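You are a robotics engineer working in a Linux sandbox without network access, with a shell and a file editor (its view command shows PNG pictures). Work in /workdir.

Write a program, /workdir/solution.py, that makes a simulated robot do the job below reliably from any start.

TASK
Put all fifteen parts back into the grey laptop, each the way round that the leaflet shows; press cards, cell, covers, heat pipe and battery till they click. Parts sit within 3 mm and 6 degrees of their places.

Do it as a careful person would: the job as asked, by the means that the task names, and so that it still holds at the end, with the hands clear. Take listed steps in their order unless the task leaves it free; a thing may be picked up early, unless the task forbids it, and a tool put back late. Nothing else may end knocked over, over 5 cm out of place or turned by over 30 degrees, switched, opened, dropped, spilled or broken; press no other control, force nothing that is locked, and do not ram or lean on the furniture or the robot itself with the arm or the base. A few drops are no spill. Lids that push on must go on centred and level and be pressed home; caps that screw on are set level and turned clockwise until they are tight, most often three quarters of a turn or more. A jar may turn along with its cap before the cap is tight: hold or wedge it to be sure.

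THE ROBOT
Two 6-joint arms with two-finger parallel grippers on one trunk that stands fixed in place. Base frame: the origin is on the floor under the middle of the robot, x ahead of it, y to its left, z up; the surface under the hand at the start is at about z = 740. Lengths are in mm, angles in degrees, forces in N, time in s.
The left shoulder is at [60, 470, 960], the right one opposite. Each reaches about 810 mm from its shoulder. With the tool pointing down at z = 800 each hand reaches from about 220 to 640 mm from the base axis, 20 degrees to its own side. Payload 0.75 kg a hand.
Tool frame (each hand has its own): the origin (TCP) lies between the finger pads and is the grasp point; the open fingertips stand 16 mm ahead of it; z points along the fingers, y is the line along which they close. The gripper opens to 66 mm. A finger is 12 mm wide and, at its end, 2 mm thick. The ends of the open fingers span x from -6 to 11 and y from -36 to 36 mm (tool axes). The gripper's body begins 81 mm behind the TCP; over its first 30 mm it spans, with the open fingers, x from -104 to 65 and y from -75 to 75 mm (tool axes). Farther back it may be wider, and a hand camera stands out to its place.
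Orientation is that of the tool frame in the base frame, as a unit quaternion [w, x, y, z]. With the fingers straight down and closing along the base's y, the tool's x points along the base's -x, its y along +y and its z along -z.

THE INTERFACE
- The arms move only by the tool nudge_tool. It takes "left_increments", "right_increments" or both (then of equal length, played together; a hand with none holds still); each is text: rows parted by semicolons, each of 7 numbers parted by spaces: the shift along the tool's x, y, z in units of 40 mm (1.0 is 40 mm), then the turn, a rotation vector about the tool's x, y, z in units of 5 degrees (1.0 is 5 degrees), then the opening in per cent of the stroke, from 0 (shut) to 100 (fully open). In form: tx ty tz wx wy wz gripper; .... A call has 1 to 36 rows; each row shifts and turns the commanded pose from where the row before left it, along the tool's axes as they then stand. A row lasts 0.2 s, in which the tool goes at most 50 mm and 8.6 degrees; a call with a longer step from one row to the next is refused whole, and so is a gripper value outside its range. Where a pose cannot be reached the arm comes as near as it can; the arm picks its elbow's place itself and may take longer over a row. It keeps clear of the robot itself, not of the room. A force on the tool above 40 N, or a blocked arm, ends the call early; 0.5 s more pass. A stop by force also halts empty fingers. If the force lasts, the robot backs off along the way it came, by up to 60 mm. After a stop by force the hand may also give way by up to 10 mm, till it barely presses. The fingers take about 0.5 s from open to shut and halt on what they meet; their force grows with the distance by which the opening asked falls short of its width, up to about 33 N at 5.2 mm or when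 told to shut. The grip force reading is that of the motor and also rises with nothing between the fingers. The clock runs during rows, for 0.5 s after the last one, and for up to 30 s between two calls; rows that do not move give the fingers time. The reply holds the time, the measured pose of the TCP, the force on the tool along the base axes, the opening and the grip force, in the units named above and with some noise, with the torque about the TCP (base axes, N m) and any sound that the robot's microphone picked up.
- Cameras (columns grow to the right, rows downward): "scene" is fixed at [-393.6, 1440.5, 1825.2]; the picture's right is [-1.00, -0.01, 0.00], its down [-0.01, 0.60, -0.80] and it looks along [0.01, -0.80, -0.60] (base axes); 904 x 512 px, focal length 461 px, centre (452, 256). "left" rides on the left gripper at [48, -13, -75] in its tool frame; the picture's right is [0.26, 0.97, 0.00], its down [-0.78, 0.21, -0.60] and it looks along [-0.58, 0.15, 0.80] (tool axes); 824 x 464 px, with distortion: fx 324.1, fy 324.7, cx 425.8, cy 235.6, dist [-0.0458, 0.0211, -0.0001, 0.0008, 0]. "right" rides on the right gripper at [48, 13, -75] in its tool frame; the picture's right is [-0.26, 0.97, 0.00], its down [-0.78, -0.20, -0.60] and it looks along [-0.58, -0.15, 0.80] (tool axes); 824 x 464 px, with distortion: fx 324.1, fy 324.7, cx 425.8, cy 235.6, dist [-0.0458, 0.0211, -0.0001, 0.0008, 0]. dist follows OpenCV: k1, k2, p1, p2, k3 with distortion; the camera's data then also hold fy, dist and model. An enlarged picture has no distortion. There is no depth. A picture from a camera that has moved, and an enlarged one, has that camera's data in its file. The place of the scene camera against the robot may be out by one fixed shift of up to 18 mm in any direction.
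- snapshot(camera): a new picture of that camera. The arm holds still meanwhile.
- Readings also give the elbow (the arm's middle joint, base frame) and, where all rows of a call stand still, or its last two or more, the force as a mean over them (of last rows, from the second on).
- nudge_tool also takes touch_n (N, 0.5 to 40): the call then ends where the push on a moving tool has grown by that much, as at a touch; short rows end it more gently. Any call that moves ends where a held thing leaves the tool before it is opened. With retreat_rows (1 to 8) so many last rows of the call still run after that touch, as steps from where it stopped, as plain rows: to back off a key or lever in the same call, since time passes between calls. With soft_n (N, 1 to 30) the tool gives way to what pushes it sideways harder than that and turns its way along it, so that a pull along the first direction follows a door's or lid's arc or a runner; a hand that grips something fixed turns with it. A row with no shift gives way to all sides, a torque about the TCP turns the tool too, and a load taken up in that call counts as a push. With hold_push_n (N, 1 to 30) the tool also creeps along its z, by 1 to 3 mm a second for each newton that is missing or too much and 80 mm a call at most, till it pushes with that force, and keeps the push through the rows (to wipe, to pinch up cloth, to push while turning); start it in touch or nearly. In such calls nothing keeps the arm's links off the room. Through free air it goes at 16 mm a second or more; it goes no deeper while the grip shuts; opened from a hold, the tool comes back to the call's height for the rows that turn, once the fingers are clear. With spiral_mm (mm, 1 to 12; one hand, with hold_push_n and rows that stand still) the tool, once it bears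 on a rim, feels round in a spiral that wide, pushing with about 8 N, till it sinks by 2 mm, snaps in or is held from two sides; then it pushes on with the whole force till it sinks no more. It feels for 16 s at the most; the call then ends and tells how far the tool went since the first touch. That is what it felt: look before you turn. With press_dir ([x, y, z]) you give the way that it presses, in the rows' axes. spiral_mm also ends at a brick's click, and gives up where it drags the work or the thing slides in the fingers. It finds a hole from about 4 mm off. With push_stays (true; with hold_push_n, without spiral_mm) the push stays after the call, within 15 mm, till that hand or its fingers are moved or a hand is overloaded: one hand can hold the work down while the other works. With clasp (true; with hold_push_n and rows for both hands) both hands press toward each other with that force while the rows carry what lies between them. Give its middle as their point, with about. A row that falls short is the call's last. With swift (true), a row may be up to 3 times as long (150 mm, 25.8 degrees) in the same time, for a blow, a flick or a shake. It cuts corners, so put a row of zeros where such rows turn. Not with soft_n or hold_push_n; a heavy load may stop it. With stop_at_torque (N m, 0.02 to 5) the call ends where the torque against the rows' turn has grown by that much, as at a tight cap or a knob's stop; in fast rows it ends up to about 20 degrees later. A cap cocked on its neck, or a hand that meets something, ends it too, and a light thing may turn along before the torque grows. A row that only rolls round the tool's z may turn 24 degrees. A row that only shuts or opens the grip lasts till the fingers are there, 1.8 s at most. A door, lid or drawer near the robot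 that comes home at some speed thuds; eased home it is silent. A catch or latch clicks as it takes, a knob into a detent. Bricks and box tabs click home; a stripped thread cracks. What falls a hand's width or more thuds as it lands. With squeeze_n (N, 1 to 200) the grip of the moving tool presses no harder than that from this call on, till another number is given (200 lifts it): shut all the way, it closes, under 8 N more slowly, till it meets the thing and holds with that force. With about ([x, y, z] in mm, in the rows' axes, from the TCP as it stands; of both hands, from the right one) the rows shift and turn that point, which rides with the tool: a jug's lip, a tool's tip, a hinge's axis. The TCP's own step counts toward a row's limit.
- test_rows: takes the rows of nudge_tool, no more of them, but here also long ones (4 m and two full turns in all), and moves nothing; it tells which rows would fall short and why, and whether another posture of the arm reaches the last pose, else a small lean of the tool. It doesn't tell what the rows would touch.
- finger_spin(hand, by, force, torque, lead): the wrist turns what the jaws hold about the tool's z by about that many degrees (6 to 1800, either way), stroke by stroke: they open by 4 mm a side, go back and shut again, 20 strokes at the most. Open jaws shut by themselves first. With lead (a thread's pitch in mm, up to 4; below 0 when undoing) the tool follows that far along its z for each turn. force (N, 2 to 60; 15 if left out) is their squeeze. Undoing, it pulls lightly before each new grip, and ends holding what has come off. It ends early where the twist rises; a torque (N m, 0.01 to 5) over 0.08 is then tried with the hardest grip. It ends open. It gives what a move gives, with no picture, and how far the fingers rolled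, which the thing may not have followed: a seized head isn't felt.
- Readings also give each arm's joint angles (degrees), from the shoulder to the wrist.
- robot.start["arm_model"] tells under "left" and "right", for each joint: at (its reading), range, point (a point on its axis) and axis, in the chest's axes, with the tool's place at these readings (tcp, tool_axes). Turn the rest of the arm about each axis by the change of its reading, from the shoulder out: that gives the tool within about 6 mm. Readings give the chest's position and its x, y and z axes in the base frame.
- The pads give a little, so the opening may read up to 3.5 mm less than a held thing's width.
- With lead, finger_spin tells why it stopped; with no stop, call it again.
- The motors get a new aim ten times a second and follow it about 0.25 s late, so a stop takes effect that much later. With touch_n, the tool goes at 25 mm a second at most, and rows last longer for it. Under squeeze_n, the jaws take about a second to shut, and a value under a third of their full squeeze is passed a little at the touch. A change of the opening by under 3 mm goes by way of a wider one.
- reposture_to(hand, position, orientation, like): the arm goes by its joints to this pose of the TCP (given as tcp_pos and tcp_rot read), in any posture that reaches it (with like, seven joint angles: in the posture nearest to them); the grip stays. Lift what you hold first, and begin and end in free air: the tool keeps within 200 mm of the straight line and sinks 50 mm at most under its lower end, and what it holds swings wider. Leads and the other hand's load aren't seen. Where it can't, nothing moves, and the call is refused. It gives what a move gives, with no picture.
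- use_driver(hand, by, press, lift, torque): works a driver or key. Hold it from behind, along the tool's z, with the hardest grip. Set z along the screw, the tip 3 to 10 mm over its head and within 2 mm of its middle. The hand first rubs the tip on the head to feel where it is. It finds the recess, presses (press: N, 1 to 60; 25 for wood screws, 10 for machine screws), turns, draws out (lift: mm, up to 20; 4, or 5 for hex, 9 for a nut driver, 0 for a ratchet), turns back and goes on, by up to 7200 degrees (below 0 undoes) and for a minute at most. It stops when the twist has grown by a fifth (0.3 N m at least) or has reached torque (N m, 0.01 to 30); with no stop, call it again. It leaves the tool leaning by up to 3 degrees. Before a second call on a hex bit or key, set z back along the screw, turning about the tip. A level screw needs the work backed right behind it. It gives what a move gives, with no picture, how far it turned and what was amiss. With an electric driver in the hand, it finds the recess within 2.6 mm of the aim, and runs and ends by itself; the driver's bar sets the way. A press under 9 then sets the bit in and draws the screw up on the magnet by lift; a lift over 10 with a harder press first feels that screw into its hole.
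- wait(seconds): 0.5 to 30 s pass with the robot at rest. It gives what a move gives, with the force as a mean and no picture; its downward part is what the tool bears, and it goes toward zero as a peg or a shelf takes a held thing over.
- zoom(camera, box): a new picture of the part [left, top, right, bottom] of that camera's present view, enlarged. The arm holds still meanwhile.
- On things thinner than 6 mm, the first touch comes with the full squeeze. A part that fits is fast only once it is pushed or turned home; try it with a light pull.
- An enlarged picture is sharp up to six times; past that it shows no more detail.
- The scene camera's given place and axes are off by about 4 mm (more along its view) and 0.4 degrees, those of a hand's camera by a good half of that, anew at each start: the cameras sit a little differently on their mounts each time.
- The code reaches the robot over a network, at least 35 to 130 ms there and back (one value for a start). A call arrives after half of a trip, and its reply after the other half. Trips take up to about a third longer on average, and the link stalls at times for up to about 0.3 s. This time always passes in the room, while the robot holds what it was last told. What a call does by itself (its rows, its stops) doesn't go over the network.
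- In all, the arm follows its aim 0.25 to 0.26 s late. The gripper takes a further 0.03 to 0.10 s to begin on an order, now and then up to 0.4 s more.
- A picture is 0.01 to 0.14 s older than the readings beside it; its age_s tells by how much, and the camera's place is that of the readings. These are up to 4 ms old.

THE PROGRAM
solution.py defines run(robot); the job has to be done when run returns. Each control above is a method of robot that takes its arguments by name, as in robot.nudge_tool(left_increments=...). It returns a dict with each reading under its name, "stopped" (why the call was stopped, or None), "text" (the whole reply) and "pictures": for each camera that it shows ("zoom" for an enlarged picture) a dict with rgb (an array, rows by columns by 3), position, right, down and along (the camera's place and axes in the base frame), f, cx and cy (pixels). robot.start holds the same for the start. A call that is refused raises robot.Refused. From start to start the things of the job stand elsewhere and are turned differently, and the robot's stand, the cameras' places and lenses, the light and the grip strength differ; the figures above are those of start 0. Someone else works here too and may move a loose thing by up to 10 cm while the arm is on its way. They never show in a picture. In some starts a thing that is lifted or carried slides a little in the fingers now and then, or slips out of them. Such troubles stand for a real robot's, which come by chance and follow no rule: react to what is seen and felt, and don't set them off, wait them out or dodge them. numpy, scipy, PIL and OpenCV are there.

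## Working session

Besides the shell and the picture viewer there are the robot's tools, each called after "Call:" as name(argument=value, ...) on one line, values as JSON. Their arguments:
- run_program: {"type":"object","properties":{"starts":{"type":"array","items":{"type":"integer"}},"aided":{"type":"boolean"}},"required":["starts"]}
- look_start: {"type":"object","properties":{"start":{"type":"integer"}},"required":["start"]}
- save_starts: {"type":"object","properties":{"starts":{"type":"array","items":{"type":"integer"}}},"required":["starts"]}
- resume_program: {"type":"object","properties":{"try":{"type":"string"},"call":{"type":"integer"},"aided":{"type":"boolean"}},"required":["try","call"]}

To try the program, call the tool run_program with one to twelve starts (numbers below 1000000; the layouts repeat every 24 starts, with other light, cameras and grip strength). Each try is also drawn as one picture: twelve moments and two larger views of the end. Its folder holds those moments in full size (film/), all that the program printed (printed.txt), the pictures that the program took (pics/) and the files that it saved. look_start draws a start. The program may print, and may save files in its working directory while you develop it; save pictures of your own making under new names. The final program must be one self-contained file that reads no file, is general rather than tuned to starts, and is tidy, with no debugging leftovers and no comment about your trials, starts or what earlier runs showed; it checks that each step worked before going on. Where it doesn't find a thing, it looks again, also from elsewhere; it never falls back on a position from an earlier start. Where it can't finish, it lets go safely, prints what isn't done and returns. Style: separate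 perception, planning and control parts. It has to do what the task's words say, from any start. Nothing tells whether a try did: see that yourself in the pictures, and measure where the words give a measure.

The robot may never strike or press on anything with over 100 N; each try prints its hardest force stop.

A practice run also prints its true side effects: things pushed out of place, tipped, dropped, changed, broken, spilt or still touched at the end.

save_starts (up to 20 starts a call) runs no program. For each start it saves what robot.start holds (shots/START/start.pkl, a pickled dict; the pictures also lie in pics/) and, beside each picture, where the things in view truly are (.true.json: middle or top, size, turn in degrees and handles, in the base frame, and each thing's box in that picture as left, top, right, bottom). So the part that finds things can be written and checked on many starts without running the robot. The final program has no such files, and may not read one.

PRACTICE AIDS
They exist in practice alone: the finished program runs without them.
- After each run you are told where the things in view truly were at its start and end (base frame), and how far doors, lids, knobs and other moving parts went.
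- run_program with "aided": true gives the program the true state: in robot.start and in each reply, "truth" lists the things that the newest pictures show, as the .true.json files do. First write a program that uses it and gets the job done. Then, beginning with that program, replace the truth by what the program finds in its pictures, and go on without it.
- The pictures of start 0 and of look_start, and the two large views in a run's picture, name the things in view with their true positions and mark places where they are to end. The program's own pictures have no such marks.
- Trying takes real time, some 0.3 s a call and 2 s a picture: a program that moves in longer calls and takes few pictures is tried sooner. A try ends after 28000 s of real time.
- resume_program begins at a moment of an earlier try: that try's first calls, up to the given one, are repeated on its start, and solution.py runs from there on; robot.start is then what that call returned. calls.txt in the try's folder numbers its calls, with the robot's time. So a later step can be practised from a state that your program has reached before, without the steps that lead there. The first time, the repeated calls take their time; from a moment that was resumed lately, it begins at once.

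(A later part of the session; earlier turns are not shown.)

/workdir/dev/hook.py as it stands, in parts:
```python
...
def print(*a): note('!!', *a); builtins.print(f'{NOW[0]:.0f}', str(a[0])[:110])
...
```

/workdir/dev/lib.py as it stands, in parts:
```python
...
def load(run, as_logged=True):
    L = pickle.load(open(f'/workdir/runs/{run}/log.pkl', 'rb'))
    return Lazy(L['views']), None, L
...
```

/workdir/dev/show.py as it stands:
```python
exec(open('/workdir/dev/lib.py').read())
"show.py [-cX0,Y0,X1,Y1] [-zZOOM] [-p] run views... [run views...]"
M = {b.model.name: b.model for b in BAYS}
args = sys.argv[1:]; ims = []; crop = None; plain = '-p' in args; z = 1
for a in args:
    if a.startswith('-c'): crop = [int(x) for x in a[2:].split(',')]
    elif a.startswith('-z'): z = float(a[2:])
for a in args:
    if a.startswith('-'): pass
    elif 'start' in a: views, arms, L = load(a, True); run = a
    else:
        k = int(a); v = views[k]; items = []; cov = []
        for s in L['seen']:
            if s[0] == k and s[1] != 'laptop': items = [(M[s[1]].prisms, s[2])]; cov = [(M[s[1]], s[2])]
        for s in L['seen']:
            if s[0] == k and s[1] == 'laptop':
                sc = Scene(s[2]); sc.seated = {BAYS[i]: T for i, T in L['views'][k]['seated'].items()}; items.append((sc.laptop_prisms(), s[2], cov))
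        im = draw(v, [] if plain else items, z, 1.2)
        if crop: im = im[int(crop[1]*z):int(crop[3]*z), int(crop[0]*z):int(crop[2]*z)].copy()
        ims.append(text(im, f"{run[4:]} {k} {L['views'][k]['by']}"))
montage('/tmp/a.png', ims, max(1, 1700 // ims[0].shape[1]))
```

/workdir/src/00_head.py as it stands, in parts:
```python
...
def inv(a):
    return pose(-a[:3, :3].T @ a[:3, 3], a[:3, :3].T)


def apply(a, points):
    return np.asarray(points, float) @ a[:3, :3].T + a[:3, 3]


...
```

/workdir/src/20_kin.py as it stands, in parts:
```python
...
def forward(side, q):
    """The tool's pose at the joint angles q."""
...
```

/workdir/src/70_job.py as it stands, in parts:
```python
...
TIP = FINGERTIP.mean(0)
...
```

View /tmp/a.png

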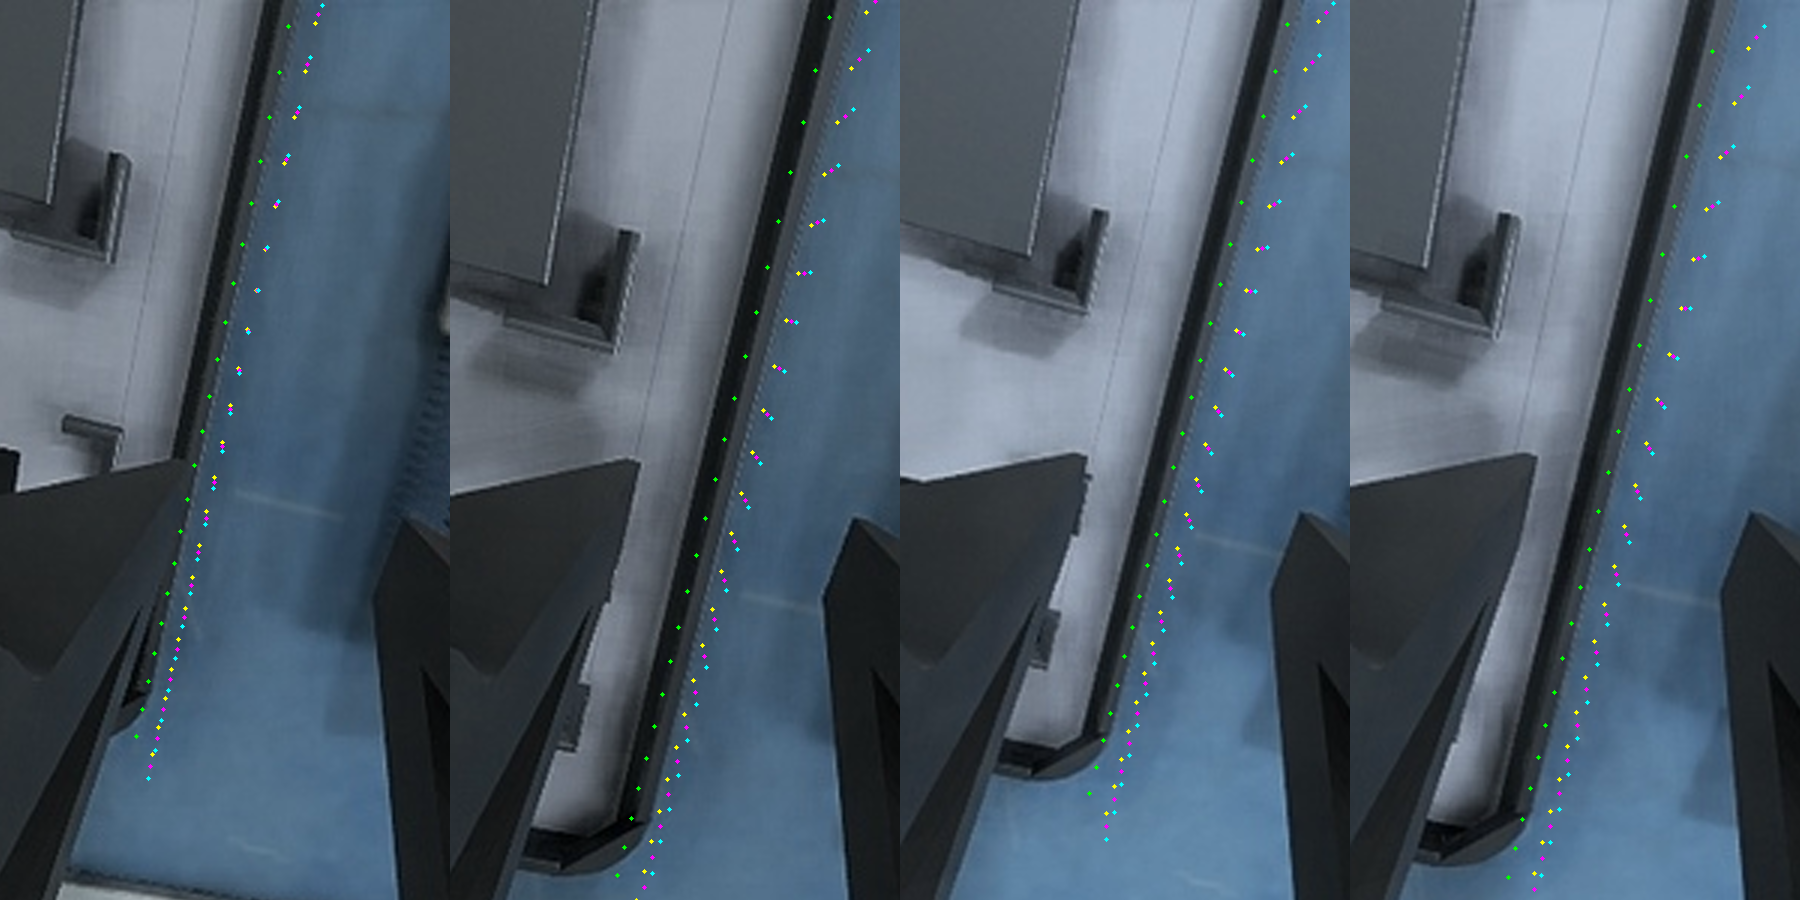

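```bash
cd /workdir; export OMP_NUM_THREADS=1; grep -n "== \(bay\|FAIL\)" runs/016_start4/notes.txt | tr '\n' ';'; echo; sed -n 820,905p runs/016_start4/notes.txt | cut -c1-250
```

```text
11: 114.4 #46 == bay 0 speaker state 1;84: 223.8 #148 == bay 1 speaker state 2;108: 267.4 #175 == bay 2 touchpad state 3;137: 314.8 #210 == bay 3 fan state 4;404: 686.5 #565 == bay 4 fan state 5;431: 738.4 #591 == bay 5 memory module state 6;466: 830.4 #644 == FAILED 5;467: 830.4 #644 == bay 6 memory module state 7;498: 865.5 #672 == bay 7 port board state 8;555: 954.6 #735 == bay 8 wireless card state 9;587:1001.7 #772 == bay 9 clock cell state 10;621:1051.7 #809 == bay 10 drive card state 11;653:1099.4 #844 == bay 12 heat spreader state 12;692:1155.5 #894 == bay 13 heat pipe state 13;710:1188.7 #910 == FAILED 13;711:1188.7 #910 == bay 14 battery state 14;743:1234.4 #946 == bay 5 memory module state 15;815:1380.8 #1037 == bay 11 shield state 16;942:1697.9 #1220 == FAILED 11;943:1697.9 #1220 == bay 13 heat pipe state 17;965:1759.2 #1244 == FAILED 13;
1398.5 #1045     sight 263 0.99 631 [-0.37 -0.   -0.14] [-0.04 -0.09  0.01] at [ 475.1 -409.2  747.4] tilt 0.3
1400.0 #1046     creep 1 [-0.2 -0.2 -1.2  0.1 -0.2  0.1] -> [ 0.2  0.1  0.5  0.1 -0.  -0.3] 1.1
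1403.1 #1049     inhand 264 0.94 577 [0.22 0.53 0.8 ] [ 0.49 -0.28 -0.55] at [ 475.3 -406.1  773.5] tilt 0.8
1403.1 #1049   held gap 38.9 tip in part [[1.1, -0.0, 1.7], [-8.2, -0.1, 5.3]] turn [-0.7 -0.4  0.3]
1408.6 #1051     inhand 265 0.95 586 [ 0.16 -0.12 -3.8 ] [-0.34  0.53  0.34] at [507.5 -62.1 773.8] tilt 1.3
1408.6 #1051     laptop 265 0.67 1295 [ 1.92 -1.88  1.  ] [ 0.69 -0.2   0.  ] z 752.6
1408.6 #1051   land at [ 90.  -85.   11.5] 0
1410.3 #1053     inhand 266 0.98 585 [ 0.    0.04 -0.04] [-0.22 -0.03 -0.  ] at [513.6 -57.2 769.2] tilt 0.7
1410.3 #1053     laptop 266 0.68 1532 [-0.21 -0.03 -0.05] [ 0.76 -0.31  0.  ] z 752.6
1410.3 #1053     off [-0.37  0.31  5.73] [-0.3  -0.11 -0.12]
1413.1 #1055     creep 2 [ 0.7  1.4  0.8 -0.  -0.3  0.1] -> [ 0.3  1.2  3.2 -0.1 -0.2  0.1] 0.9
1414.1 #1057     inhand 267 0.99 588 [-0.08  0.03  0.  ] [-0.07 -0.69 -0.01] at [513.4 -57.7 764.9] tilt 0.4
1414.1 #1057     laptop 267 0.68 1379 [-0.01  0.08  0.01] [ 0.69 -0.21  0.  ] z 752.6
1414.1 #1057     off [-0.23  0.85  1.57] [-0.41 -0.56 -0.28]
1414.1 #1057   landed [-0.23  0.85  1.57] [-0.41 -0.56 -0.28] 
1418.7 #1060     sight 268 0.93 618 [11.86 -3.98 -1.85] [-11.86   1.12  -1.37] at [525.3 -60.8 761.5] tilt 12.0
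1418.7 #1060     laptop 268 0.74 2882 [-0.31  0.13 -0.36] [ 0.72 -0.27  0.  ] z 752.2
1418.7 #1060   LIES shield [-12.83   0.76  -1.72] [-11.91   1.07  -1.36] 
1418.7 #1060 PICK shield [525. -61. 761.] left cost 17.0 pitch 38 spin 0 width 40 at [46.  0.  6.]
1441.0 #1065     sight 269 0.93 539 [ 1.57 -0.19  1.29] [-1.06  0.41  1.01] at [527.  -61.1 762.4] tilt 13.1
1441.0 #1065     laptop 269 0.79 1284 [0.36 1.05 0.21] [-0.63 -0.11  0.  ] z 752.4
1443.0 #1067     sight 270 0.87 481 [-0.11 -0.1  -0.01] [-0.3   0.08  0.03] at [526.9 -61.2 762.4] tilt 13.4
1448.0 #1071     creep 4 [-0.8  2.5 -0.1  0.9 -0.3  0.1] -> [ 0.8 -1.7  6.8 -0.6 -1.1  0.3] 2.6
1449.4 #1073     sight 271 0.85 461 [ 0.39  0.06 -0.07] [-0.12  0.06  0.04] at [527.3 -61.1 762.3] tilt 13.5
1453.2 #1076     creep 3 [ 0.   1.8 -4.5  1.9  0.3 -0.1] -> [ 1.8 -0.5  3.3  0.7  0.2  1.8] 6.9
1456.3 #1079     inhand 272 0.88 350 [1.94 0.89 2.55] [-0.99  1.43  2.09] at [529.1 -63.2 787.5] tilt 13.7
1456.3 #1079   held gap 39.4 tip in part [[53.6, 0.0, -1.0], [45.6, 0.2, 5.0]] turn [ 2.1  0.6 -1. ]
1463.8 #1080     heard None stopped stopped in row 30 (left hand): the force on the tool passed its limit at 40 N (the readings are from after the stop); the commanded pose is now the measured one nudge_tool
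1463.8 #1080 !! shield: stopped in row 30 (left hand): the force on the tool passed its limit at 40 N (the readings are from after the stop); the commanded pose is now the measured one
1468.6 #1083   refound laptop True [ 1.09  0.45 -1.92] -0.4
1481.5 #1086     inhand 274 0.87 353 [-0.27  0.26 -1.96] [-0.09 -1.98 -1.  ] at [623.9  35.9 774.9] tilt 19.6
1481.5 #1086     laptop 274 0.75 1112 [-3.95  0.05  1.85] [ 0.27 -0.2   0.  ] z 752.3
1481.5 #1086   land at [-0.   27.49  6.84] 20
1483.4 #1088     inhand 275 0.87 353 [-0.01 -0.   -0.04] [ 0.04 -0.06 -0.03] at [625.5  33.4 765.9] tilt 20.7
1483.4 #1088     laptop 275 0.75 1006 [ 0.07 -0.31 -0.07] [ 0.31 -0.26  0.  ] z 752.3
1483.4 #1088     off [-0.37 -3.81  5.7 ] [-0.37  0.11  0.27]
1486.1 #1090     creep 2 [-0.4 -0.2  1.2  0.   0.  -0.2] -> [ 0.7 -0.5  1.8  0.3 -0.3 -0.1] 0.6
1487.3 #1092     inhand 276 0.87 353 [-0.01  0.01 -0.01] [ 0.02 -0.02 -0.01] at [623.   33.7 762.8] tilt 20.2
1487.3 #1092     laptop 276 0.76 973 [-0.07 -0.22  0.15] [ 0.29 -0.31 -0.  ] z 752.4
1487.3 #1092     off [ 0.12 -0.44  3.53] [ 0.05 -0.01  0.09]
1487.3 #1092   landed [ 0.12 -0.44  3.53] [ 0.05 -0.01  0.09] 
1491.4 #1095     sight 277 0.93 533 [-1.65  0.25  5.16] [-0.09  0.76 -0.77] at [623.4  33.7 757.7] tilt 1.1
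1491.4 #1095     laptop 277 0.83 1524 [ 0.43  0.27 -0.72] [ 0.62 -0.04  0.  ] z 751.7
1491.4 #1095   LIES shield [-0.05  2.02  5.73] [ 0.25  1.04 -0.78] 
1495.7 #1097     creep 0 [-0.8  0.2 -0.2  0.2 -0.  -0.2] -> [-0.8  0.2 -0.2  0.2 -0.  -0.2] 0.9
1498.1 #1099     lean 6 [ 4.   28.22 17.02] [-5.3, 2.8, 9.1]
1499.4 #1100     lean 12 [ 2.46 26.85 16.62] [16.5, -13.0, 11.8]
1500.6 #1101     lean 17 [-0.69 23.42 16.09] [-10.6, 6.4, 20.8]
1501.7 #1102     lean 0 [-0.6  23.76 16.71] [2.3, -2.1, 4.5]
1504.9 #1105     sight 278 0.87 758 [ 0.53  0.36 -0.05] [ 0.17 -0.23  0.44] at [623.9  34.1 757.7] tilt 0.9
1504.9 #1105     laptop 278 0.77 1981 [ 0.93  0.52 -0.  ] [ 0.29 -0.03 -0.  ] z 751.7
1504.9 #1105   LIES shield [-0.32  0.43  0.1 ] [-0.15 -0.22  0.1 ] 
1509.5 #1107     creep 0 [-0.5  0.8 -1.7  0.4  0.  -0. ] -> [-0.5  0.8 -1.7  0.4  0.  -0. ] 1.2
1512.0 #1109     lean 6 [ 4.36 28.04 17.06] [8.7, -8.1, 8.4]
1513.3 #1110     lean 12 [ 2.19 26.29 16.61] [1.8, -2.1, 15.7]
1514.5 #1111     lean 17 [-0.42 24.18 16.29] [26.0, -20.4, 16.2]
1515.5 #1112     lean 0 [-0.39 24.14 17.13] [-21.9, 15.1, 6.4]
1518.8 #1115     sight 279 0.85 764 [-0.45  0.12 -0.21] [ 0.04 -0.05  0.08] at [623.5  34.2 757.5] tilt 0.8
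1518.8 #1115     laptop 279 0.77 1946 [-0.2  -0.2  -0.16] [0.24 0.03 0.  ] z 751.5
1518.8 #1115   LIES shield [ 0.32  0.27 -0.01] [-0.01  0.    0.07] 
1518.8 #1115 PICK shield [623.  34. 757.] left cost 22.9 pitch 35 spin 24 width 40 at [46.  0.  6.]
1524.8 #1117     sight 280 0.94 583 [-0.28 -0.52  1.01] [-0.23  0.19 -0.23] at [623.2  33.7 758.1] tilt 1.0
1524.8 #1117     laptop 280 0.78 2708 [-0.35 -0.87  0.58] [ 0.35 -0.1  -0.  ] z 752.1
1527.2 #1119     sight 281 0.95 404 [-0.05 -0.23 -0.12] [ 0.09  0.11 -0.06] at [623.2  33.5 758. ] tilt 1.1
1529.7 #1121     creep 2 [ 2.5  0.7  2.7  0.  -0.6 -0.3] -> [ 1.2 -0.7  1.5 -0.3 -0.2  0.2] 1.4
1531.0 #1123     sight 282 0.94 409 [-0.16 -0.22 -0.13] [-0.  0. -0.] at [623.   33.3 757.9] tilt 1.1
1534.7 #1126     creep 3 [-0.4  1.3 -5.   0.1  0.5  0.1] -> [-0.9  0.2 -3.  -4.6  1.2 -3.1] 6.5
1536.5 #1127 !! shield: the fingers missed the shield
1542.3 #1131   discover [283] 2 [('shield', 629, 48, -89)] missing ['heat pipe']
1542.3 #1131 PICK shield [629.  48. 757.] left cost 20.6 pitch 38 spin 12 width 40 at [-46.   0.   6.]
1551.8 #1133     sight 284 1.00 514 [-1.08 -0.34  0.42] [ 0.28 -0.31 -0.17] at [627.9  47.4 757.7] tilt 1.2
1551.8 #1133     laptop 284 0.75 2589 [-0.82  0.33 -0.28] [ 0.49 -0.07  0.  ] z 751.8
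1554.3 #1135     sight 285 1.00 448 [-0.15  0.05 -0.02] [ 0.11 -0.06 -0.01] at [627.8  47.4 757.6] tilt 1.3
1554.3 #1135     creep 0 [ 0.4  1.3  0.3 -0.1 -0.3 -0. ] -> [ 0.4  1.3  0.3 -0.1 -0.3 -0. ] 1.4
1556.0 #1137     sight 286 1.00 434 [ 0.1  -0.11  0.34] [-0.59  0.07 -0.01] at [627.9  47.3 758. ] tilt 1.2
1559.8 #1140     creep 3 [-0.4  1.8 -4.9  0.3  0.8  0.3] -> [-1.1 -1.  -4.4  1.3  0.6 -0.5] 8.9
1561.7 #1141 !! shield: the fingers missed the shield
1567.5 #1145   discover [287] 2 [('shield', 626, 47, -91)] missing ['heat pipe']
1567.5 #1145 PICK shield [626.  47. 757.] left cost 22.9 pitch 38 spin 12 width 40 at [-46.   0.   6.]
1577.1 #1147     sight 288 1.00 524 [-1.35 -0.25  0.59] [ 0.33 -0.36 -0.22] at [624.5  47.2 757.7] tilt 1.2
1577.1 #1147     laptop 288 0.75 2535 [-0.16  0.04  0.11] [ 0.53 -0.12 -0.  ] z 751.9
1579.5 #1149     sight 289 1.00 451 [ 0.01  0.01 -0.04] [ 0.09 -0.05  0.  ] at [624.6  47.2 757.7] tilt 1.3
1583.3 #1152     creep 3 [ 0.5  1.9  0.5  0.2 -0.4 -0.2] -> [ 0.3  0.   1.3 -0.2 -0.2  0.3] 0.5
1584.5 #1154     sight 290 1.00 432 [-0.05  0.01  0.15] [ 0.01  0.   -0.  ] at [624.5  47.2 757.9] tilt 1.3
1588.3 #1157     creep 3 [-0.3  1.8 -5.2  0.1  0.5  0.3] -> [-1.4  1.  -4.8  0.9  0.8 -1. ] 9.9
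1590.1 #1158 !! shield: the fingers missed the shield
```

```bash
cd /workdir; export OMP_NUM_THREADS=1; sed -n 137,403p runs/016_start4/notes.txt | grep -E "PICK|LIES|landed|land at|!!|held gap" | cut -c1-200; sed -n 498,554p runs/016_start4/notes.txt | grep -E "PICK|LIES|landed|land at|!!|held gap|creep" | cut -c1-200;  python - <<'EOF'
exec(open('/workdir/dev/data.py').read())
L=pickle.load(open('runs/016_start4/log.pkl','rb'))
for m in L['moves']:
    if 1078<=m['call']<=1084:
        T=forward(m['side'],m['read']); A=forward(m['side'],m['aim']); print(m['call'],m['by'],m['n'],apply(T,TIP).round(1),m['before'][1].round(1),m['read'].round(1),m['force'],m['gap'])
EOF
sed -n 1078,1084p runs/016_start4/calls.txt | cut -c1-300
```

```text
 314.8 #210 PICK fan [511. 292. 746.] left cost 2.0 pitch 35 spin 0 width 54 at [0. 4. 7.]
 331.8 #220   held gap 52.5 tip in part [[-0.1, -1.5, 4.3], [-0.0, 6.7, 9.9]] turn [ 0.1  0.5 -0. ]
 335.9 #222   land at [-121.    66.7   -2.3] 0
 381.9 #268   landed [ 2.48 -0.22  5.48] [2.61 1.12 0.24] 
 385.7 #271   LIES fan [2.1  0.04 2.47] [-0.04 -2.55 -0.21] 
 385.7 #271 PICK fan [665. 153. 751.] left cost 3.7 pitch 35 spin 0 width 54 at [0. 4. 7.]
 400.1 #285   held gap 52.6 tip in part [[-0.1, -0.3, 5.7], [-0.1, 8.1, 11.1]] turn [-0.2  1.9 -0.2]
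 401.9 #287   land at [-121.    66.7   -2.3] 0
 447.3 #332   landed [ 3.23 -1.    4.73] [ 1.04  0.55 -0.11] 
 451.1 #335   LIES fan [ 2.96 -0.3   2.55] [-0.   -2.57 -1.35] 
 451.1 #335 PICK fan [664. 152. 752.] left cost 5.1 pitch 35 spin 0 width 54 at [0. 4. 7.]
 466.2 #349   held gap 52.6 tip in part [[0.0, 0.2, 4.8], [0.0, 8.6, 10.1]] turn [ 2.4  2.4 -0.1]
 468.0 #351   land at [-121.    66.7   -2.3] 0
 494.5 #377   landed [2.11 0.34 3.87] [-0.05 -0.57 -0.09] 
 498.1 #380   LIES fan [1.89 0.18 2.46] [ 0.04 -2.51  0.17] 
 498.1 #380 PICK fan [664. 153. 751.] left cost 6.6 pitch 35 spin 0 width 54 at [0. 4. 7.]
 508.8 #390   held gap 52.6 tip in part [[-0.1, 0.7, 3.9], [-0.1, 8.9, 9.6]] turn [-0.2 -0.1 -0.1]
 510.5 #392   land at [-121.    66.7   -2.3] 0
 537.4 #419   landed [ 2.03 -0.59  3.99] [ 0.33 -0.1  -0.06] 
 541.2 #422   LIES fan [ 1.64 -0.42  2.52] [ 0.02 -2.32  0.07] 
 541.2 #422 PICK fan [664. 153. 752.] left cost 8.1 pitch 35 spin 0 width 54 at [0. 4. 7.]
 553.4 #434   held gap 52.7 tip in part [[-0.1, -0.8, 4.5], [-0.2, 7.3, 10.3]] turn [-0.5 -0.7  0.4]
 555.2 #436   land at [-121.    66.7   -2.3] 0
 580.8 #462   landed [1.86 0.39 4.43] [1.2  0.21 0.4 ] 
 585.1 #465   LIES fan [1.67 0.16 2.54] [ 0.09 -2.15  0.55] 
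 585.1 #465 PICK fan [664. 154. 752.] left cost 9.7 pitch 35 spin 0 width 54 at [0. 4. 7.]
 595.0 #474   held gap 52.9 tip in part [[-0.1, 0.2, 4.0], [-0.1, 8.4, 9.7]] turn [-0.4 -0.1 -0.2]
 596.8 #476   land at [-121.    66.7   -2.3] 0
 621.7 #501   landed [1.61 0.14 4.41] [0.78 0.54 0.18] 
 625.6 #504   LIES fan [ 1.38 -0.16  2.49] [-0.06 -2.24  0.78] 
 625.6 #504 PICK fan [664. 154. 751.] left cost 11.2 pitch 35 spin 0 width 54 at [0. 4. 7.]
 637.5 #516   held gap 52.6 tip in part [[-0.1, 0.6, 4.4], [-0.1, 8.7, 10.3]] turn [-0.8 -1.  -0.2]
 639.2 #518   land at [-121.    66.7   -2.3] 0
 682.8 #562   landed [-0.   -0.56  2.  ] [-1.79  0.49  0.22] 
 686.5 #565   LIES fan [-0.16  0.1   1.03] [ 0.02 -0.27 -0.32] 
 865.5 #672 PICK port board [ 745. -316.  752.] right cost 12.8 pitch 38 spin 0 width 44 at [0. 4. 2.]
 879.4 #678     creep 1 [-0.7  1.7  1.1 -0.3  0.3 -0.1] -> [ 0.5 -0.3  3.9 -0.4  0.1 -0.6] 1.2
 881.9 #681     creep 1 [ 1.5  0.8  1.3 -0.1  0.1 -0.1] -> [-1.1 -0.5 -0.6 -0.2  0.9 -0. ] 1.7
 885.0 #684   held gap 42.8 tip in part [[-0.0, 0.5, -0.7], [0.0, 8.4, 5.5]] turn [-0.6 -0.9 -0.5]
 889.1 #686   land at [ 80.  -70.    2.4] 0
 899.7 #696     creep 8 [ 1.1  3.5  1.6  0.5 -0.6  0.4] -> [ 0.5 -0.1  1.2  0.5 -0.9 -0. ] 0.6
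 901.0 #698   landed [ 0.42 -0.7   1.75] [-1.24 -0.34 -0.47] 
 905.0 #701   LIES port board [ 0.52 -0.02  1.07] [ 0.08 -0.57 -0.41] 
 905.0 #701 PICK port board [528. -48. 755.] right cost 2.7 pitch 35 spin 0 width 30 at [-4.  0.  2.]
 918.1 #706     creep 0 [-0.2  0.3 -0.6 -0.2  0.5 -0. ] -> [-0.2  0.3 -0.6 -0.2  0.5 -0. ] 0.5
 919.9 #708     creep 0 [-0.4  0.5  0.3 -0.   0.   0.1] -> [-0.4  0.5  0.3 -0.   0.   0.1] 0.8
 921.8 #709 !! port board: the fingers missed the port board
 928.2 #713 PICK port board [529. -47. 756.] right cost 4.1 pitch 38 spin 0 width 30 at [-1.  0.  2.]
 935.1 #717     creep 0 [-0.2  0.1  0.4  0.1 -0.2  0.2] -> [-0.2  0.1  0.4  0.1 -0.2  0.2] 0.3
 940.3 #722     creep 3 [-0.6  1.7 -1.6  0.4 -0.1 -0. ] -> [-1.1  0.3 -2.2  2.2  0.8  0.8] 4.6
 943.4 #725   held gap 28.7 tip in part [[4.4, 0.0, 0.9], [-3.8, -0.1, 6.6]] turn [0.9 3.2 0.4]
 945.5 #727   land at [142.    -9.6    1.95] 0
 949.4 #731     creep 2 [-0.6  0.9 -1.4  0.4 -0.5  0.3] -> [ 0.3  0.3 -0.3  0.7 -0.4 -0.3] 0.5
 950.7 #732   landed [-1.13 -0.44  1.56] [-0.46 -0.34  0.55] latched
 954.6 #735   LIES port board [0.33 0.15 1.63] [-0.24 -0.38  0.43] latched
1078 follow 3 [472.4 -58.  789.9] [  63.    66.6   43.3  -45.3   55.  -118.2] [  63.    63.9   44.   -44.5   56.4 -119.7] [15.0, -28.5, -8.8] 39.4
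1080 follow 58 [557.7 -23.3 917.1] [  63.    64.4   43.2  -44.1   56.7 -120. ] [ 46.4  56.5  29.6  -5.7  59.6 -21.6] [-2.0, 3.9, -0.9] 39.3
1082 follow 15 [ 476.9   86.3 1005.3] [ 46.4  56.4  30.7  -4.9  59.4 -21.7] [ 50.2  30.4  57.8 -20.   75.7 -76. ] [17.9, -21.1, 4.4] 39.3
1078 1456.3 s nudge_tool
1079 1456.4 s zoom
1080 1463.8 s nudge_tool
1081 1464.7 s reposture_to
1082 1468.6 s nudge_tool
1083 1468.7 s zoom
1084 1478.7 s nudge_tool
```

```bash
cd /workdir; export OMP_NUM_THREADS=1; sed -n 146,185p runs/016_start4/notes.txt | cut -c1-200; python - <<'EOF'
exec(open('/workdir/dev/data.py').read())
L=pickle.load(open('runs/016_start4/log.pkl','rb')); st=L['states'][4]; a=st['arms']['left']
for m in L['moves']:
    if 222<=m['call']<=250:
        T=forward(m['side'],m['read']+a['offsets']); print(m['call'],m['by'],m['n'],apply(inv(st['laptop'])@T,TIP).round(1),m['read'].round(1),(m['aim']-m['read']).round(1),m['force'],m['gap'])
EOF
python dev/show.py -z1.5 -c150,0,700,330 016_start4 $(grep -E "inhand" runs/016_start4/notes.txt | awk '$2>="#222" && $2<="#268" && length($2)==4 {print $4}' | head -3)
```

```text
 328.7 #217     creep 1 [-0.6  1.8 -0.5  0.4  0.2 -0. ] -> [ 0.2  0.4 -0.6  0.3 -0.  -0.1] 1.3
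 331.8 #220     inhand 61 0.98 396 [0.49 0.95 0.37] [0.24 0.05 0.06] at [516.5 286.2 769.7] tilt 0.5
 331.8 #220   held gap 52.5 tip in part [[-0.1, -1.5, 4.3], [-0.0, 6.7, 9.9]] turn [ 0.1  0.5 -0. ]
 335.9 #222     inhand 62 0.97 397 [-0.09  0.02 -0.22] [0.12 0.19 0.08] at [662.7 153.9 770.3] tilt 0.5
 335.9 #222     laptop 62 0.90 707 [ 0.18  1.43 -1.73] [ 0.04  0.38 -0.  ] z 751.2
 335.9 #222   land at [-121.    66.7   -2.3] 0
 337.4 #224     inhand 63 0.96 397 [ 0.03 -0.01 -0.05] [ 0.24  0.03 -0.04] at [666.8 151.5 760.8] tilt 1.2
 337.4 #224     laptop 63 0.88 611 [ 0.16 -0.17  0.47] [-0.17  0.24 -0.  ] z 751.6
 337.4 #224     off [ 3.43  2.53 11.13] [ 1.27 -0.56  0.03]
 342.9 #229     creep 5 [-1.4  2.7 -3.5  0.3  1.  -0. ] -> [ 0.5 -0.1  1.3 -0.6  0.   0.3] 0.4
 344.2 #231     inhand 64 0.93 397 [-0.02 -0.01  0.04] [-0.39 -0.22 -0.07] at [664.5 152.1 753.5] tilt 0.4
 344.2 #231     laptop 64 0.88 582 [ 0.08 -0.02 -0.18] [-0.16  0.2  -0.  ] z 751.5
 344.2 #231     off [2.88 0.26 4.1 ] [-0.05  0.09 -0.44]
 352.0 #238     creep 6 [ 0.3  2.5 -0.  -0.5 -0.1  0.4] -> [ 0.3  0.3 -0.1 -0.8  0.6  0.1] 0.4
 353.2 #240     inhand 65 0.93 397 [-0.07 -0.02 -0.04] [-0.35 -0.12 -0.03] at [664.9 152.3 753.8] tilt 1.0
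 353.2 #240     laptop 65 0.87 558 [ 0.05 -0.18 -0.04] [-0.13  0.19 -0.  ] z 751.4
 353.2 #240     off [2.49 0.68 4.43] [ 0.68  0.68 -0.37]
 361.0 #247     creep 6 [ 0.2  1.1  0.5 -0.8  0.6  0.6] -> [ 0.5  0.1  0.3 -1.   1.   0.2] 0.6
 362.3 #249     inhand 66 0.92 397 [-0.06 -0.01  0.07] [-0.37 -0.06 -0.02] at [664.3 152.3 754.2] tilt 1.1
 362.3 #249     laptop 66 0.88 558 [ 0.16 -0.16  0.13] [-0.1   0.19  0.  ] z 751.5
 362.3 #249     off [ 2.4  -0.04  4.65] [0.91 0.61 0.07]
 369.2 #255     creep 5 [ 0.1  2.  -4.9 -0.4  1.  -0.2] -> [ 0.2  0.3 -0.2 -1.1  2.2 -0. ] 0.7
 370.4 #257     inhand 67 0.95 396 [-0.03  0.03 -0.02] [-0.34  0.21  0.09] at [664.5 152.  754.7] tilt 2.2
 370.4 #257     laptop 67 0.89 549 [ 0.24  0.11 -0.05] [-0.06  0.2  -0.  ] z 751.5
 370.4 #257     off [ 2.85 -0.    5.18] [1.76 1.14 0.04]
 380.6 #266     creep 8 [-0.4  3.  -6.9 -0.9  2.   0.2] -> [ 0.1 -0.4 -1.2 -1.2  2.8 -0.5] 1.1
 381.9 #268     inhand 68 0.95 395 [-0.04  0.01  0.02] [-0.23  0.02  0.03] at [664.3 152.4 754.9] tilt 2.9
 381.9 #268     laptop 68 0.89 541 [ 0.01  0.01 -0.14] [-0.09  0.22  0.  ] z 751.4
 381.9 #268     off [ 2.48 -0.22  5.48] [2.61 1.12 0.24]
 381.9 #268   landed [ 2.48 -0.22  5.48] [2.61 1.12 0.24] 
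 385.7 #271     sight 69 0.94 447 [ 0.13 -1.66  2.82] [-0.08 -2.3  -0.2 ] at [664.6 153.2 752.2] tilt 2.1
 385.7 #271     laptop 69 0.85 830 [ 0.09  0.44 -0.11] [-0.14  0.47 -0.  ] z 751.3
 385.7 #271   LIES fan [2.1  0.04 2.47] [-0.04 -2.55 -0.21] 
 385.7 #271 PICK fan [665. 153. 751.] left cost 3.7 pitch 35 spin 0 width 54 at [0. 4. 7.]
 387.4 #273     sight 70 0.93 448 [-0.13 -0.21  0.71] [-0.07 -0.38 -0.25] at [664.4 153.  752.2] tilt 2.9
 387.4 #273     sight 70 0.46 448 [-2.1   1.83  0.45] [-0.36 -0.09 -1.35] at [662.5 155.  751.9] tilt 2.9
 387.4 #273     sight 70 0.57 448 [-4.25 -0.16  0.9 ] [-0.13  0.14 -0.33] at [660.3 153.  752.4] tilt 2.7
 387.4 #273     sight 70 0.48 448 [-2.48 -2.21  0.7 ] [ 0.03 -0.01 -8.66] at [662.1 151.  752.2] tilt 2.6
 387.4 #273     laptop 70 0.83 1255 [-0.39  0.02 -0.03] [-0.15  0.41  0.  ] z 751.2
 390.1 #275     sight 71 0.95 447 [ 0.03 -0.18 -0.48] [ 0.02 -0.06 -0.05] at [664.5 152.8 751.7] tilt 3.0
223 follow 2 [-121.5   71.1   15.9] [  34.6   62.7   47.5  -28.9   42.5 -130. ] [ 0.3  0.   0.  -0.3 -0.1  0.3] [-8.3, 6.9, 5.5] 52.5
225 follow 1 [-123.7   70.9   15.4] [  34.6   62.8   47.3  -29.4   43.2 -129.7] [ 0.3 -1.1  0.8 -0.3 -0.2  0.3] [11.0, -7.0, 0.9] 52.5
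226 follow 1 [-122.8   68.1    8.5] [  34.6   63.2   47.6  -28.6   42.8 -130.3] [ 0.2 -0.1  0.2  0.1 -0.1 -0.2] [-24.6, 17.3, 6.7] 52.5
227 follow 1 [-124.1   67.9    8.6] [  34.6   63.4   46.8  -28.5   43.9 -130.6] [ 0.2 -1.7  0.4 -0.2 -0.3  0.4] [1.0, -0.4, -2.2] 52.5
228 follow 1 [-121.5   70.5   13.6] [  34.6   63.5   46.   -28.2   44.  -130.9] [ 0.2 -1.5  0.7  0.1 -0.7 -0.1] [-17.8, 14.8, -0.3] 52.5
229 follow 1 [-122.2   69.1   10.8] [  34.6   63.5   46.4  -28.3   43.8 -131.1] [ 0.2 -1.5  1.1 -0.  -0.5  0.4] [16.7, -11.3, -2.6] 52.5
230 follow 2 [-121.9   69.1    8.4] [  34.7   63.7   46.4  -28.6   43.5 -130.7] [ 0.1  0.3  0.8  0.3 -0.3 -0.2] [-23.9, 17.5, 10.7] 52.5
232 follow 2 [-119.6   69.4   11.8] [  34.9   63.8   45.7  -28.5   44.1 -130.9] [ 0.1 -3.4  1.   0.2 -1.   0.1] [12.2, -8.0, -8.6] 52.5
233 follow 1 [-121.    70.7   15.4] [  34.8   63.1   46.7  -29.5   43.4 -130. ] [ 0.2 -2.8  0.5 -0.2 -0.   0.5] [11.1, -7.8, -8.6] 52.5
234 follow 1 [-121.    70.2   14.8] [  34.9   63.1   46.7  -29.4   43.5 -129.8] [ 0.2 -1.5  0.8  0.  -0.4  0.5] [14.3, -9.9, -1.8] 52.5
235 follow 1 [-121.6   71.    15.1] [  34.9   63.2   46.5  -29.8   43.6 -130. ] [ 0.2 -1.6  1.1 -0.  -0.3  0.4] [4.8, -2.2, -1.7] 52.5
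236 follow 1 [-120.8   70.    14.4] [  34.9   63.2   46.6  -29.5   43.7 -129.4] [ 0.1 -1.5  1.6 -0.1 -0.9  0.4] [4.3, -2.4, -1.1] 52.5
237 follow 1 [-121.3   69.    12. ] [  34.9   63.2   47.1  -29.9   43.3 -129.5] [ 0.2 -1.5  1.6 -0.4 -0.9  0.3] [13.8, -10.0, -0.9] 52.5
238 follow 1 [-121.9   69.3   11.9] [  34.9   63.2   47.1  -30.1   43.2 -129.4] [ 0.2 -1.5  1.2 -0.6 -0.6  0.6] [16.2, -11.7, -2.1] 52.5
239 follow 2 [-122.3   69.4    8.8] [  35.    63.6   47.2  -30.9   43.  -128.9] [ 0.1  0.3  1.2  0.4 -0.4 -0.1] [5.8, -3.8, 7.8] 52.5
241 follow 2 [-120.8   69.4   11.4] [  35.    63.2   47.5  -30.6   42.7 -129.3] [ 0.3 -3.   0.5 -0.3 -0.2  0.4] [11.0, -6.9, -9.1] 52.5
242 follow 1 [-123.2   70.    10.5] [  35.1   63.3   47.7  -32.    42.6 -127.6] [ 0.1 -1.7  1.   0.3 -0.4 -0.1] [2.4, -0.2, -2.0] 52.5
243 follow 1 [-121.3   68.3    9.9] [  35.2   63.3   47.6  -31.1   42.8 -128.3] [ 0.1 -3.2  0.8  0.4 -0.6 -0.3] [8.8, -7.4, -7.5] 52.5
244 follow 1 [-120.4   68.5   10.7] [  35.2   63.1   47.8  -31.    42.5 -128.4] [ 0.2 -3.2  0.6 -0.6 -0.1  0.8] [0.1, 0.3, -9.8] 52.5
245 follow 1 [-122.2   69.7   10.3] [  35.2   63.2   48.   -32.1   42.3 -127.6] [ 0.2 -1.9  0.9 -0.4 -0.1  0.7] [17.4, -11.6, -4.6] 52.5
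246 follow 1 [-122.4   70.    12.9] [  35.2   63.    48.   -32.2   42.5 -127.2] [ 0.2 -3.2  1.1 -0.1 -0.6  0. ] [17.0, -11.2, -9.4] 52.5
247 follow 1 [-121.8   69.    11.5] [  35.2   62.9   48.2  -31.8   42.3 -127.9] [ 0.2 -1.8  0.5 -0.1 -0.1  0.3] [4.1, -3.4, -4.0] 52.5
248 follow 2 [-122.4   68.8    9.1] [  35.2   63.2   48.2  -32.1   42.3 -127.4] [ 0.2  0.   0.8  0.  -0.3  0.1] [5.3, -3.9, 6.2] 52.5
250 follow 2 [-119.9   69.6   16.9] [  35.3   62.5   48.1  -31.9   42.5 -127.2] [ 0.2 -3.   0.3 -0.3 -0.3  0.4] [-2.2, 3.5, -8.7] 52.5
```

View /tmp/a.png

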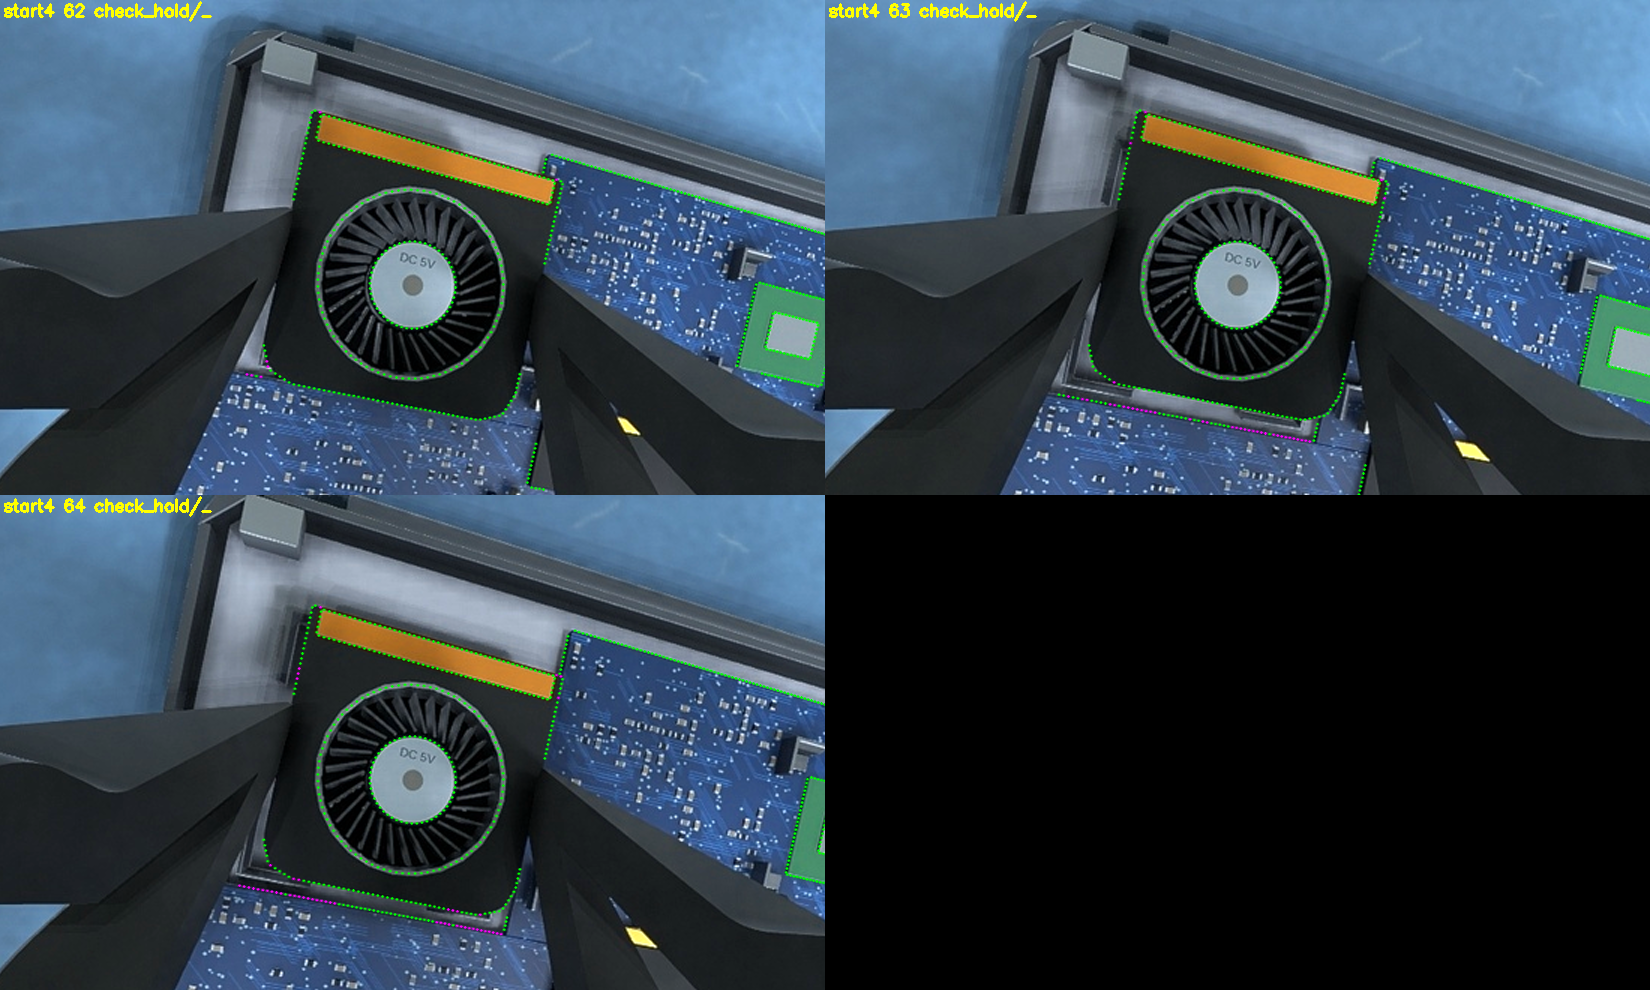

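```bash
cd /workdir; export OMP_NUM_THREADS=1; python - <<'EOF'
exec(open('/workdir/dev/data.py').read())
L=pickle.load(open('runs/016_start4/log.pkl','rb')); st=L['states'][4]; a=st['arms']['left']
rows=[(m['call'],'move',m['read'],m['aim'],m['sag']) for m in L['moves']]+[(l['call'],'look',l['joints'],None,None) for l in L['views']]
for c,k,q,aim,sag in sorted(rows,key=lambda r:r[0]):
    if 222<=c<=250:
        T=forward('left',q+a['offsets']); print(c,k,apply(inv(st['laptop'])@T,TIP).round(1),q.round(2),'' if aim is None else (aim-q).round(2),'' if sag is None else sag.round(2))
EOF
```

```text
222 look [-121.8   67.2   25. ] [  34.52   61.42   47.53  -26.82   44.51 -132.32]  
223 move [-121.5   71.1   15.9] [  34.56   62.65   47.5   -28.9    42.46 -129.96] [ 0.34  0.04  0.01 -0.29 -0.09  0.33] [ 0.16 -1.68  0.52 -0.28 -0.38  0.33]
224 look [-119.5   71.    15.5] [  34.71   62.99   46.87  -28.72   42.79 -129.97]  
225 move [-123.7   70.9   15.4] [  34.58   62.79   47.26  -29.37   43.16 -129.73] [ 0.32 -1.12  0.75 -0.27 -0.22  0.34] [ 0.19 -1.31  0.29 -0.08  0.16  0.03]
226 move [-122.8   68.1    8.5] [  34.59   63.17   47.56  -28.61   42.78 -130.31] [ 0.18 -0.11  0.18  0.11 -0.1  -0.15] [ 0.19 -1.31  0.48 -0.06  0.03  0.04]
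227 move [-124.1   67.9    8.6] [  34.6    63.45   46.81  -28.51   43.88 -130.6 ] [ 0.19 -1.73  0.39 -0.21 -0.34  0.44] [ 0.19 -1.46  0.46 -0.1   0.15  0.15]
228 move [-121.5   70.5   13.6] [  34.62   63.46   45.98  -28.23   43.97 -130.91] [ 0.17 -1.47  0.7   0.13 -0.69 -0.1 ] [ 0.19 -1.46  0.67 -0.1  -0.59  0.15]
229 move [-122.2   69.1   10.8] [  34.63   63.5    46.37  -28.27   43.85 -131.14] [ 0.19 -1.49  1.09 -0.04 -0.47  0.43] [ 0.19 -1.46  0.98 -0.08 -0.59  0.2 ]
230 move [-121.9   69.1    8.4] [  34.69   63.74   46.42  -28.61   43.52 -130.75] [ 0.13  0.32  0.76  0.26 -0.27 -0.19] [ 0.19 -1.46  0.81 -0.08 -0.59  0.2 ]
231 look [-120.1   68.8    8.2] [  34.77   63.97   45.93  -28.2    43.75 -131.05]  
232 move [-119.6   69.4   11.8] [  34.87   63.77   45.72  -28.49   44.13 -130.91] [ 0.1  -3.38  1.02  0.2  -0.97  0.06] [ 0.19 -1.46  0.81 -0.08 -0.59  0.2 ]
233 move [-121.    70.7   15.4] [  34.82   63.09   46.69  -29.45   43.41 -130.04] [ 0.24 -2.85  0.53 -0.18 -0.    0.46] [ 0.19 -2.03  0.81 -0.01 -0.72  0.2 ]
234 move [-121.    70.2   14.8] [  34.86   63.14   46.66  -29.42   43.54 -129.81] [ 0.15 -1.55  0.79  0.   -0.38  0.51] [ 0.19 -1.5   0.26  0.03 -0.25  0.16]
235 move [-121.6   71.    15.1] [  34.86   63.23   46.51  -29.84   43.62 -129.95] [ 0.19 -1.58  1.1  -0.03 -0.34  0.36] [ 0.19 -1.5   0.52  0.03 -0.25  0.21]
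236 move [-120.8   70.    14.4] [  34.92   63.24   46.55  -29.54   43.66 -129.35] [ 0.14 -1.5   1.55 -0.12 -0.87  0.4 ] [ 0.19 -1.5   0.83  0.18 -0.25  0.21]
237 move [-121.3   69.    12. ] [  34.94   63.22   47.08  -29.86   43.26 -129.54] [ 0.17 -1.47  1.55 -0.43 -0.88  0.29] [ 0.19 -1.5   1.28  0.09 -0.62  0.1 ]
238 move [-121.9   69.3   11.9] [  34.93   63.23   47.12  -30.11   43.22 -129.39] [ 0.2  -1.51  1.24 -0.6  -0.6   0.65] [ 0.19 -1.5   1.28 -0.22 -0.63  0.1 ]
239 move [-122.3   69.4    8.8] [  35.02   63.56   47.19  -30.89   42.97 -128.93] [ 0.11  0.31  1.21  0.39 -0.37 -0.11] [ 0.19 -1.5   1.28 -0.39 -0.63  0.35]
240 look [-120.3   69.1    8.6] [  35.12   63.79   46.72  -30.52   43.13 -129.16]  
241 move [-120.8   69.4   11.4] [  35.03   63.19   47.48  -30.62   42.66 -129.25] [ 0.28 -3.02  0.52 -0.29 -0.16  0.44] [ 0.19 -1.5   1.28 -0.39 -0.63  0.35]
242 move [-123.2   70.    10.5] [  35.09   63.25   47.74  -31.97   42.64 -127.6 ] [ 0.14 -1.73  0.98  0.27 -0.39 -0.06] [ 0.19 -1.67  0.79 -0.39 -0.41  0.35]
243 move [-121.3   68.3    9.9] [  35.17   63.28   47.61  -31.14   42.83 -128.33] [ 0.11 -3.22  0.84  0.45 -0.6  -0.33] [ 0.19 -1.67  0.7   0.48 -0.41 -0.36]
244 move [-120.4   68.5   10.7] [  35.17   63.15   47.76  -31.05   42.55 -128.42] [ 0.19 -3.2   0.55 -0.61 -0.13  0.79] [ 0.19 -1.87  0.7   0.24 -0.41 -0.03]
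245 move [-122.2   69.7   10.3] [  35.16   63.21   47.95  -32.11   42.31 -127.55] [ 0.21 -1.91  0.89 -0.39 -0.14  0.67] [ 0.19 -1.85  0.7  -0.4  -0.38  0.49]
246 move [-122.4   70.    12.9] [  35.17   62.97   47.95  -32.2    42.54 -127.23] [ 0.18 -3.2   1.07 -0.09 -0.61  0.05] [ 0.19 -1.85  0.61 -0.18 -0.38  0.37]
247 move [-121.8   69.    11.5] [  35.16   62.92   48.21  -31.79   42.3  -127.87] [ 0.21 -1.8   0.54 -0.06 -0.15  0.33] [ 0.19 -1.85  0.8  -0.18 -0.38  0.35]
248 move [-122.4   68.8    9.1] [  35.18   63.17   48.19  -32.1    42.26 -127.36] [ 0.17  0.    0.81  0.03 -0.34  0.12] [ 0.19 -1.85  0.8  -0.27 -0.38  0.63]
249 look [-120.2   68.5    9. ] [  35.35   63.47   47.59  -31.89   42.58 -127.41]  
250 move [-119.9   69.6   16.9] [  35.3    62.51   48.13  -31.88   42.46 -127.21] [ 0.23 -3.01  0.25 -0.28 -0.26  0.43] [ 0.19 -1.85  0.8  -0.27 -0.38  0.63]
```

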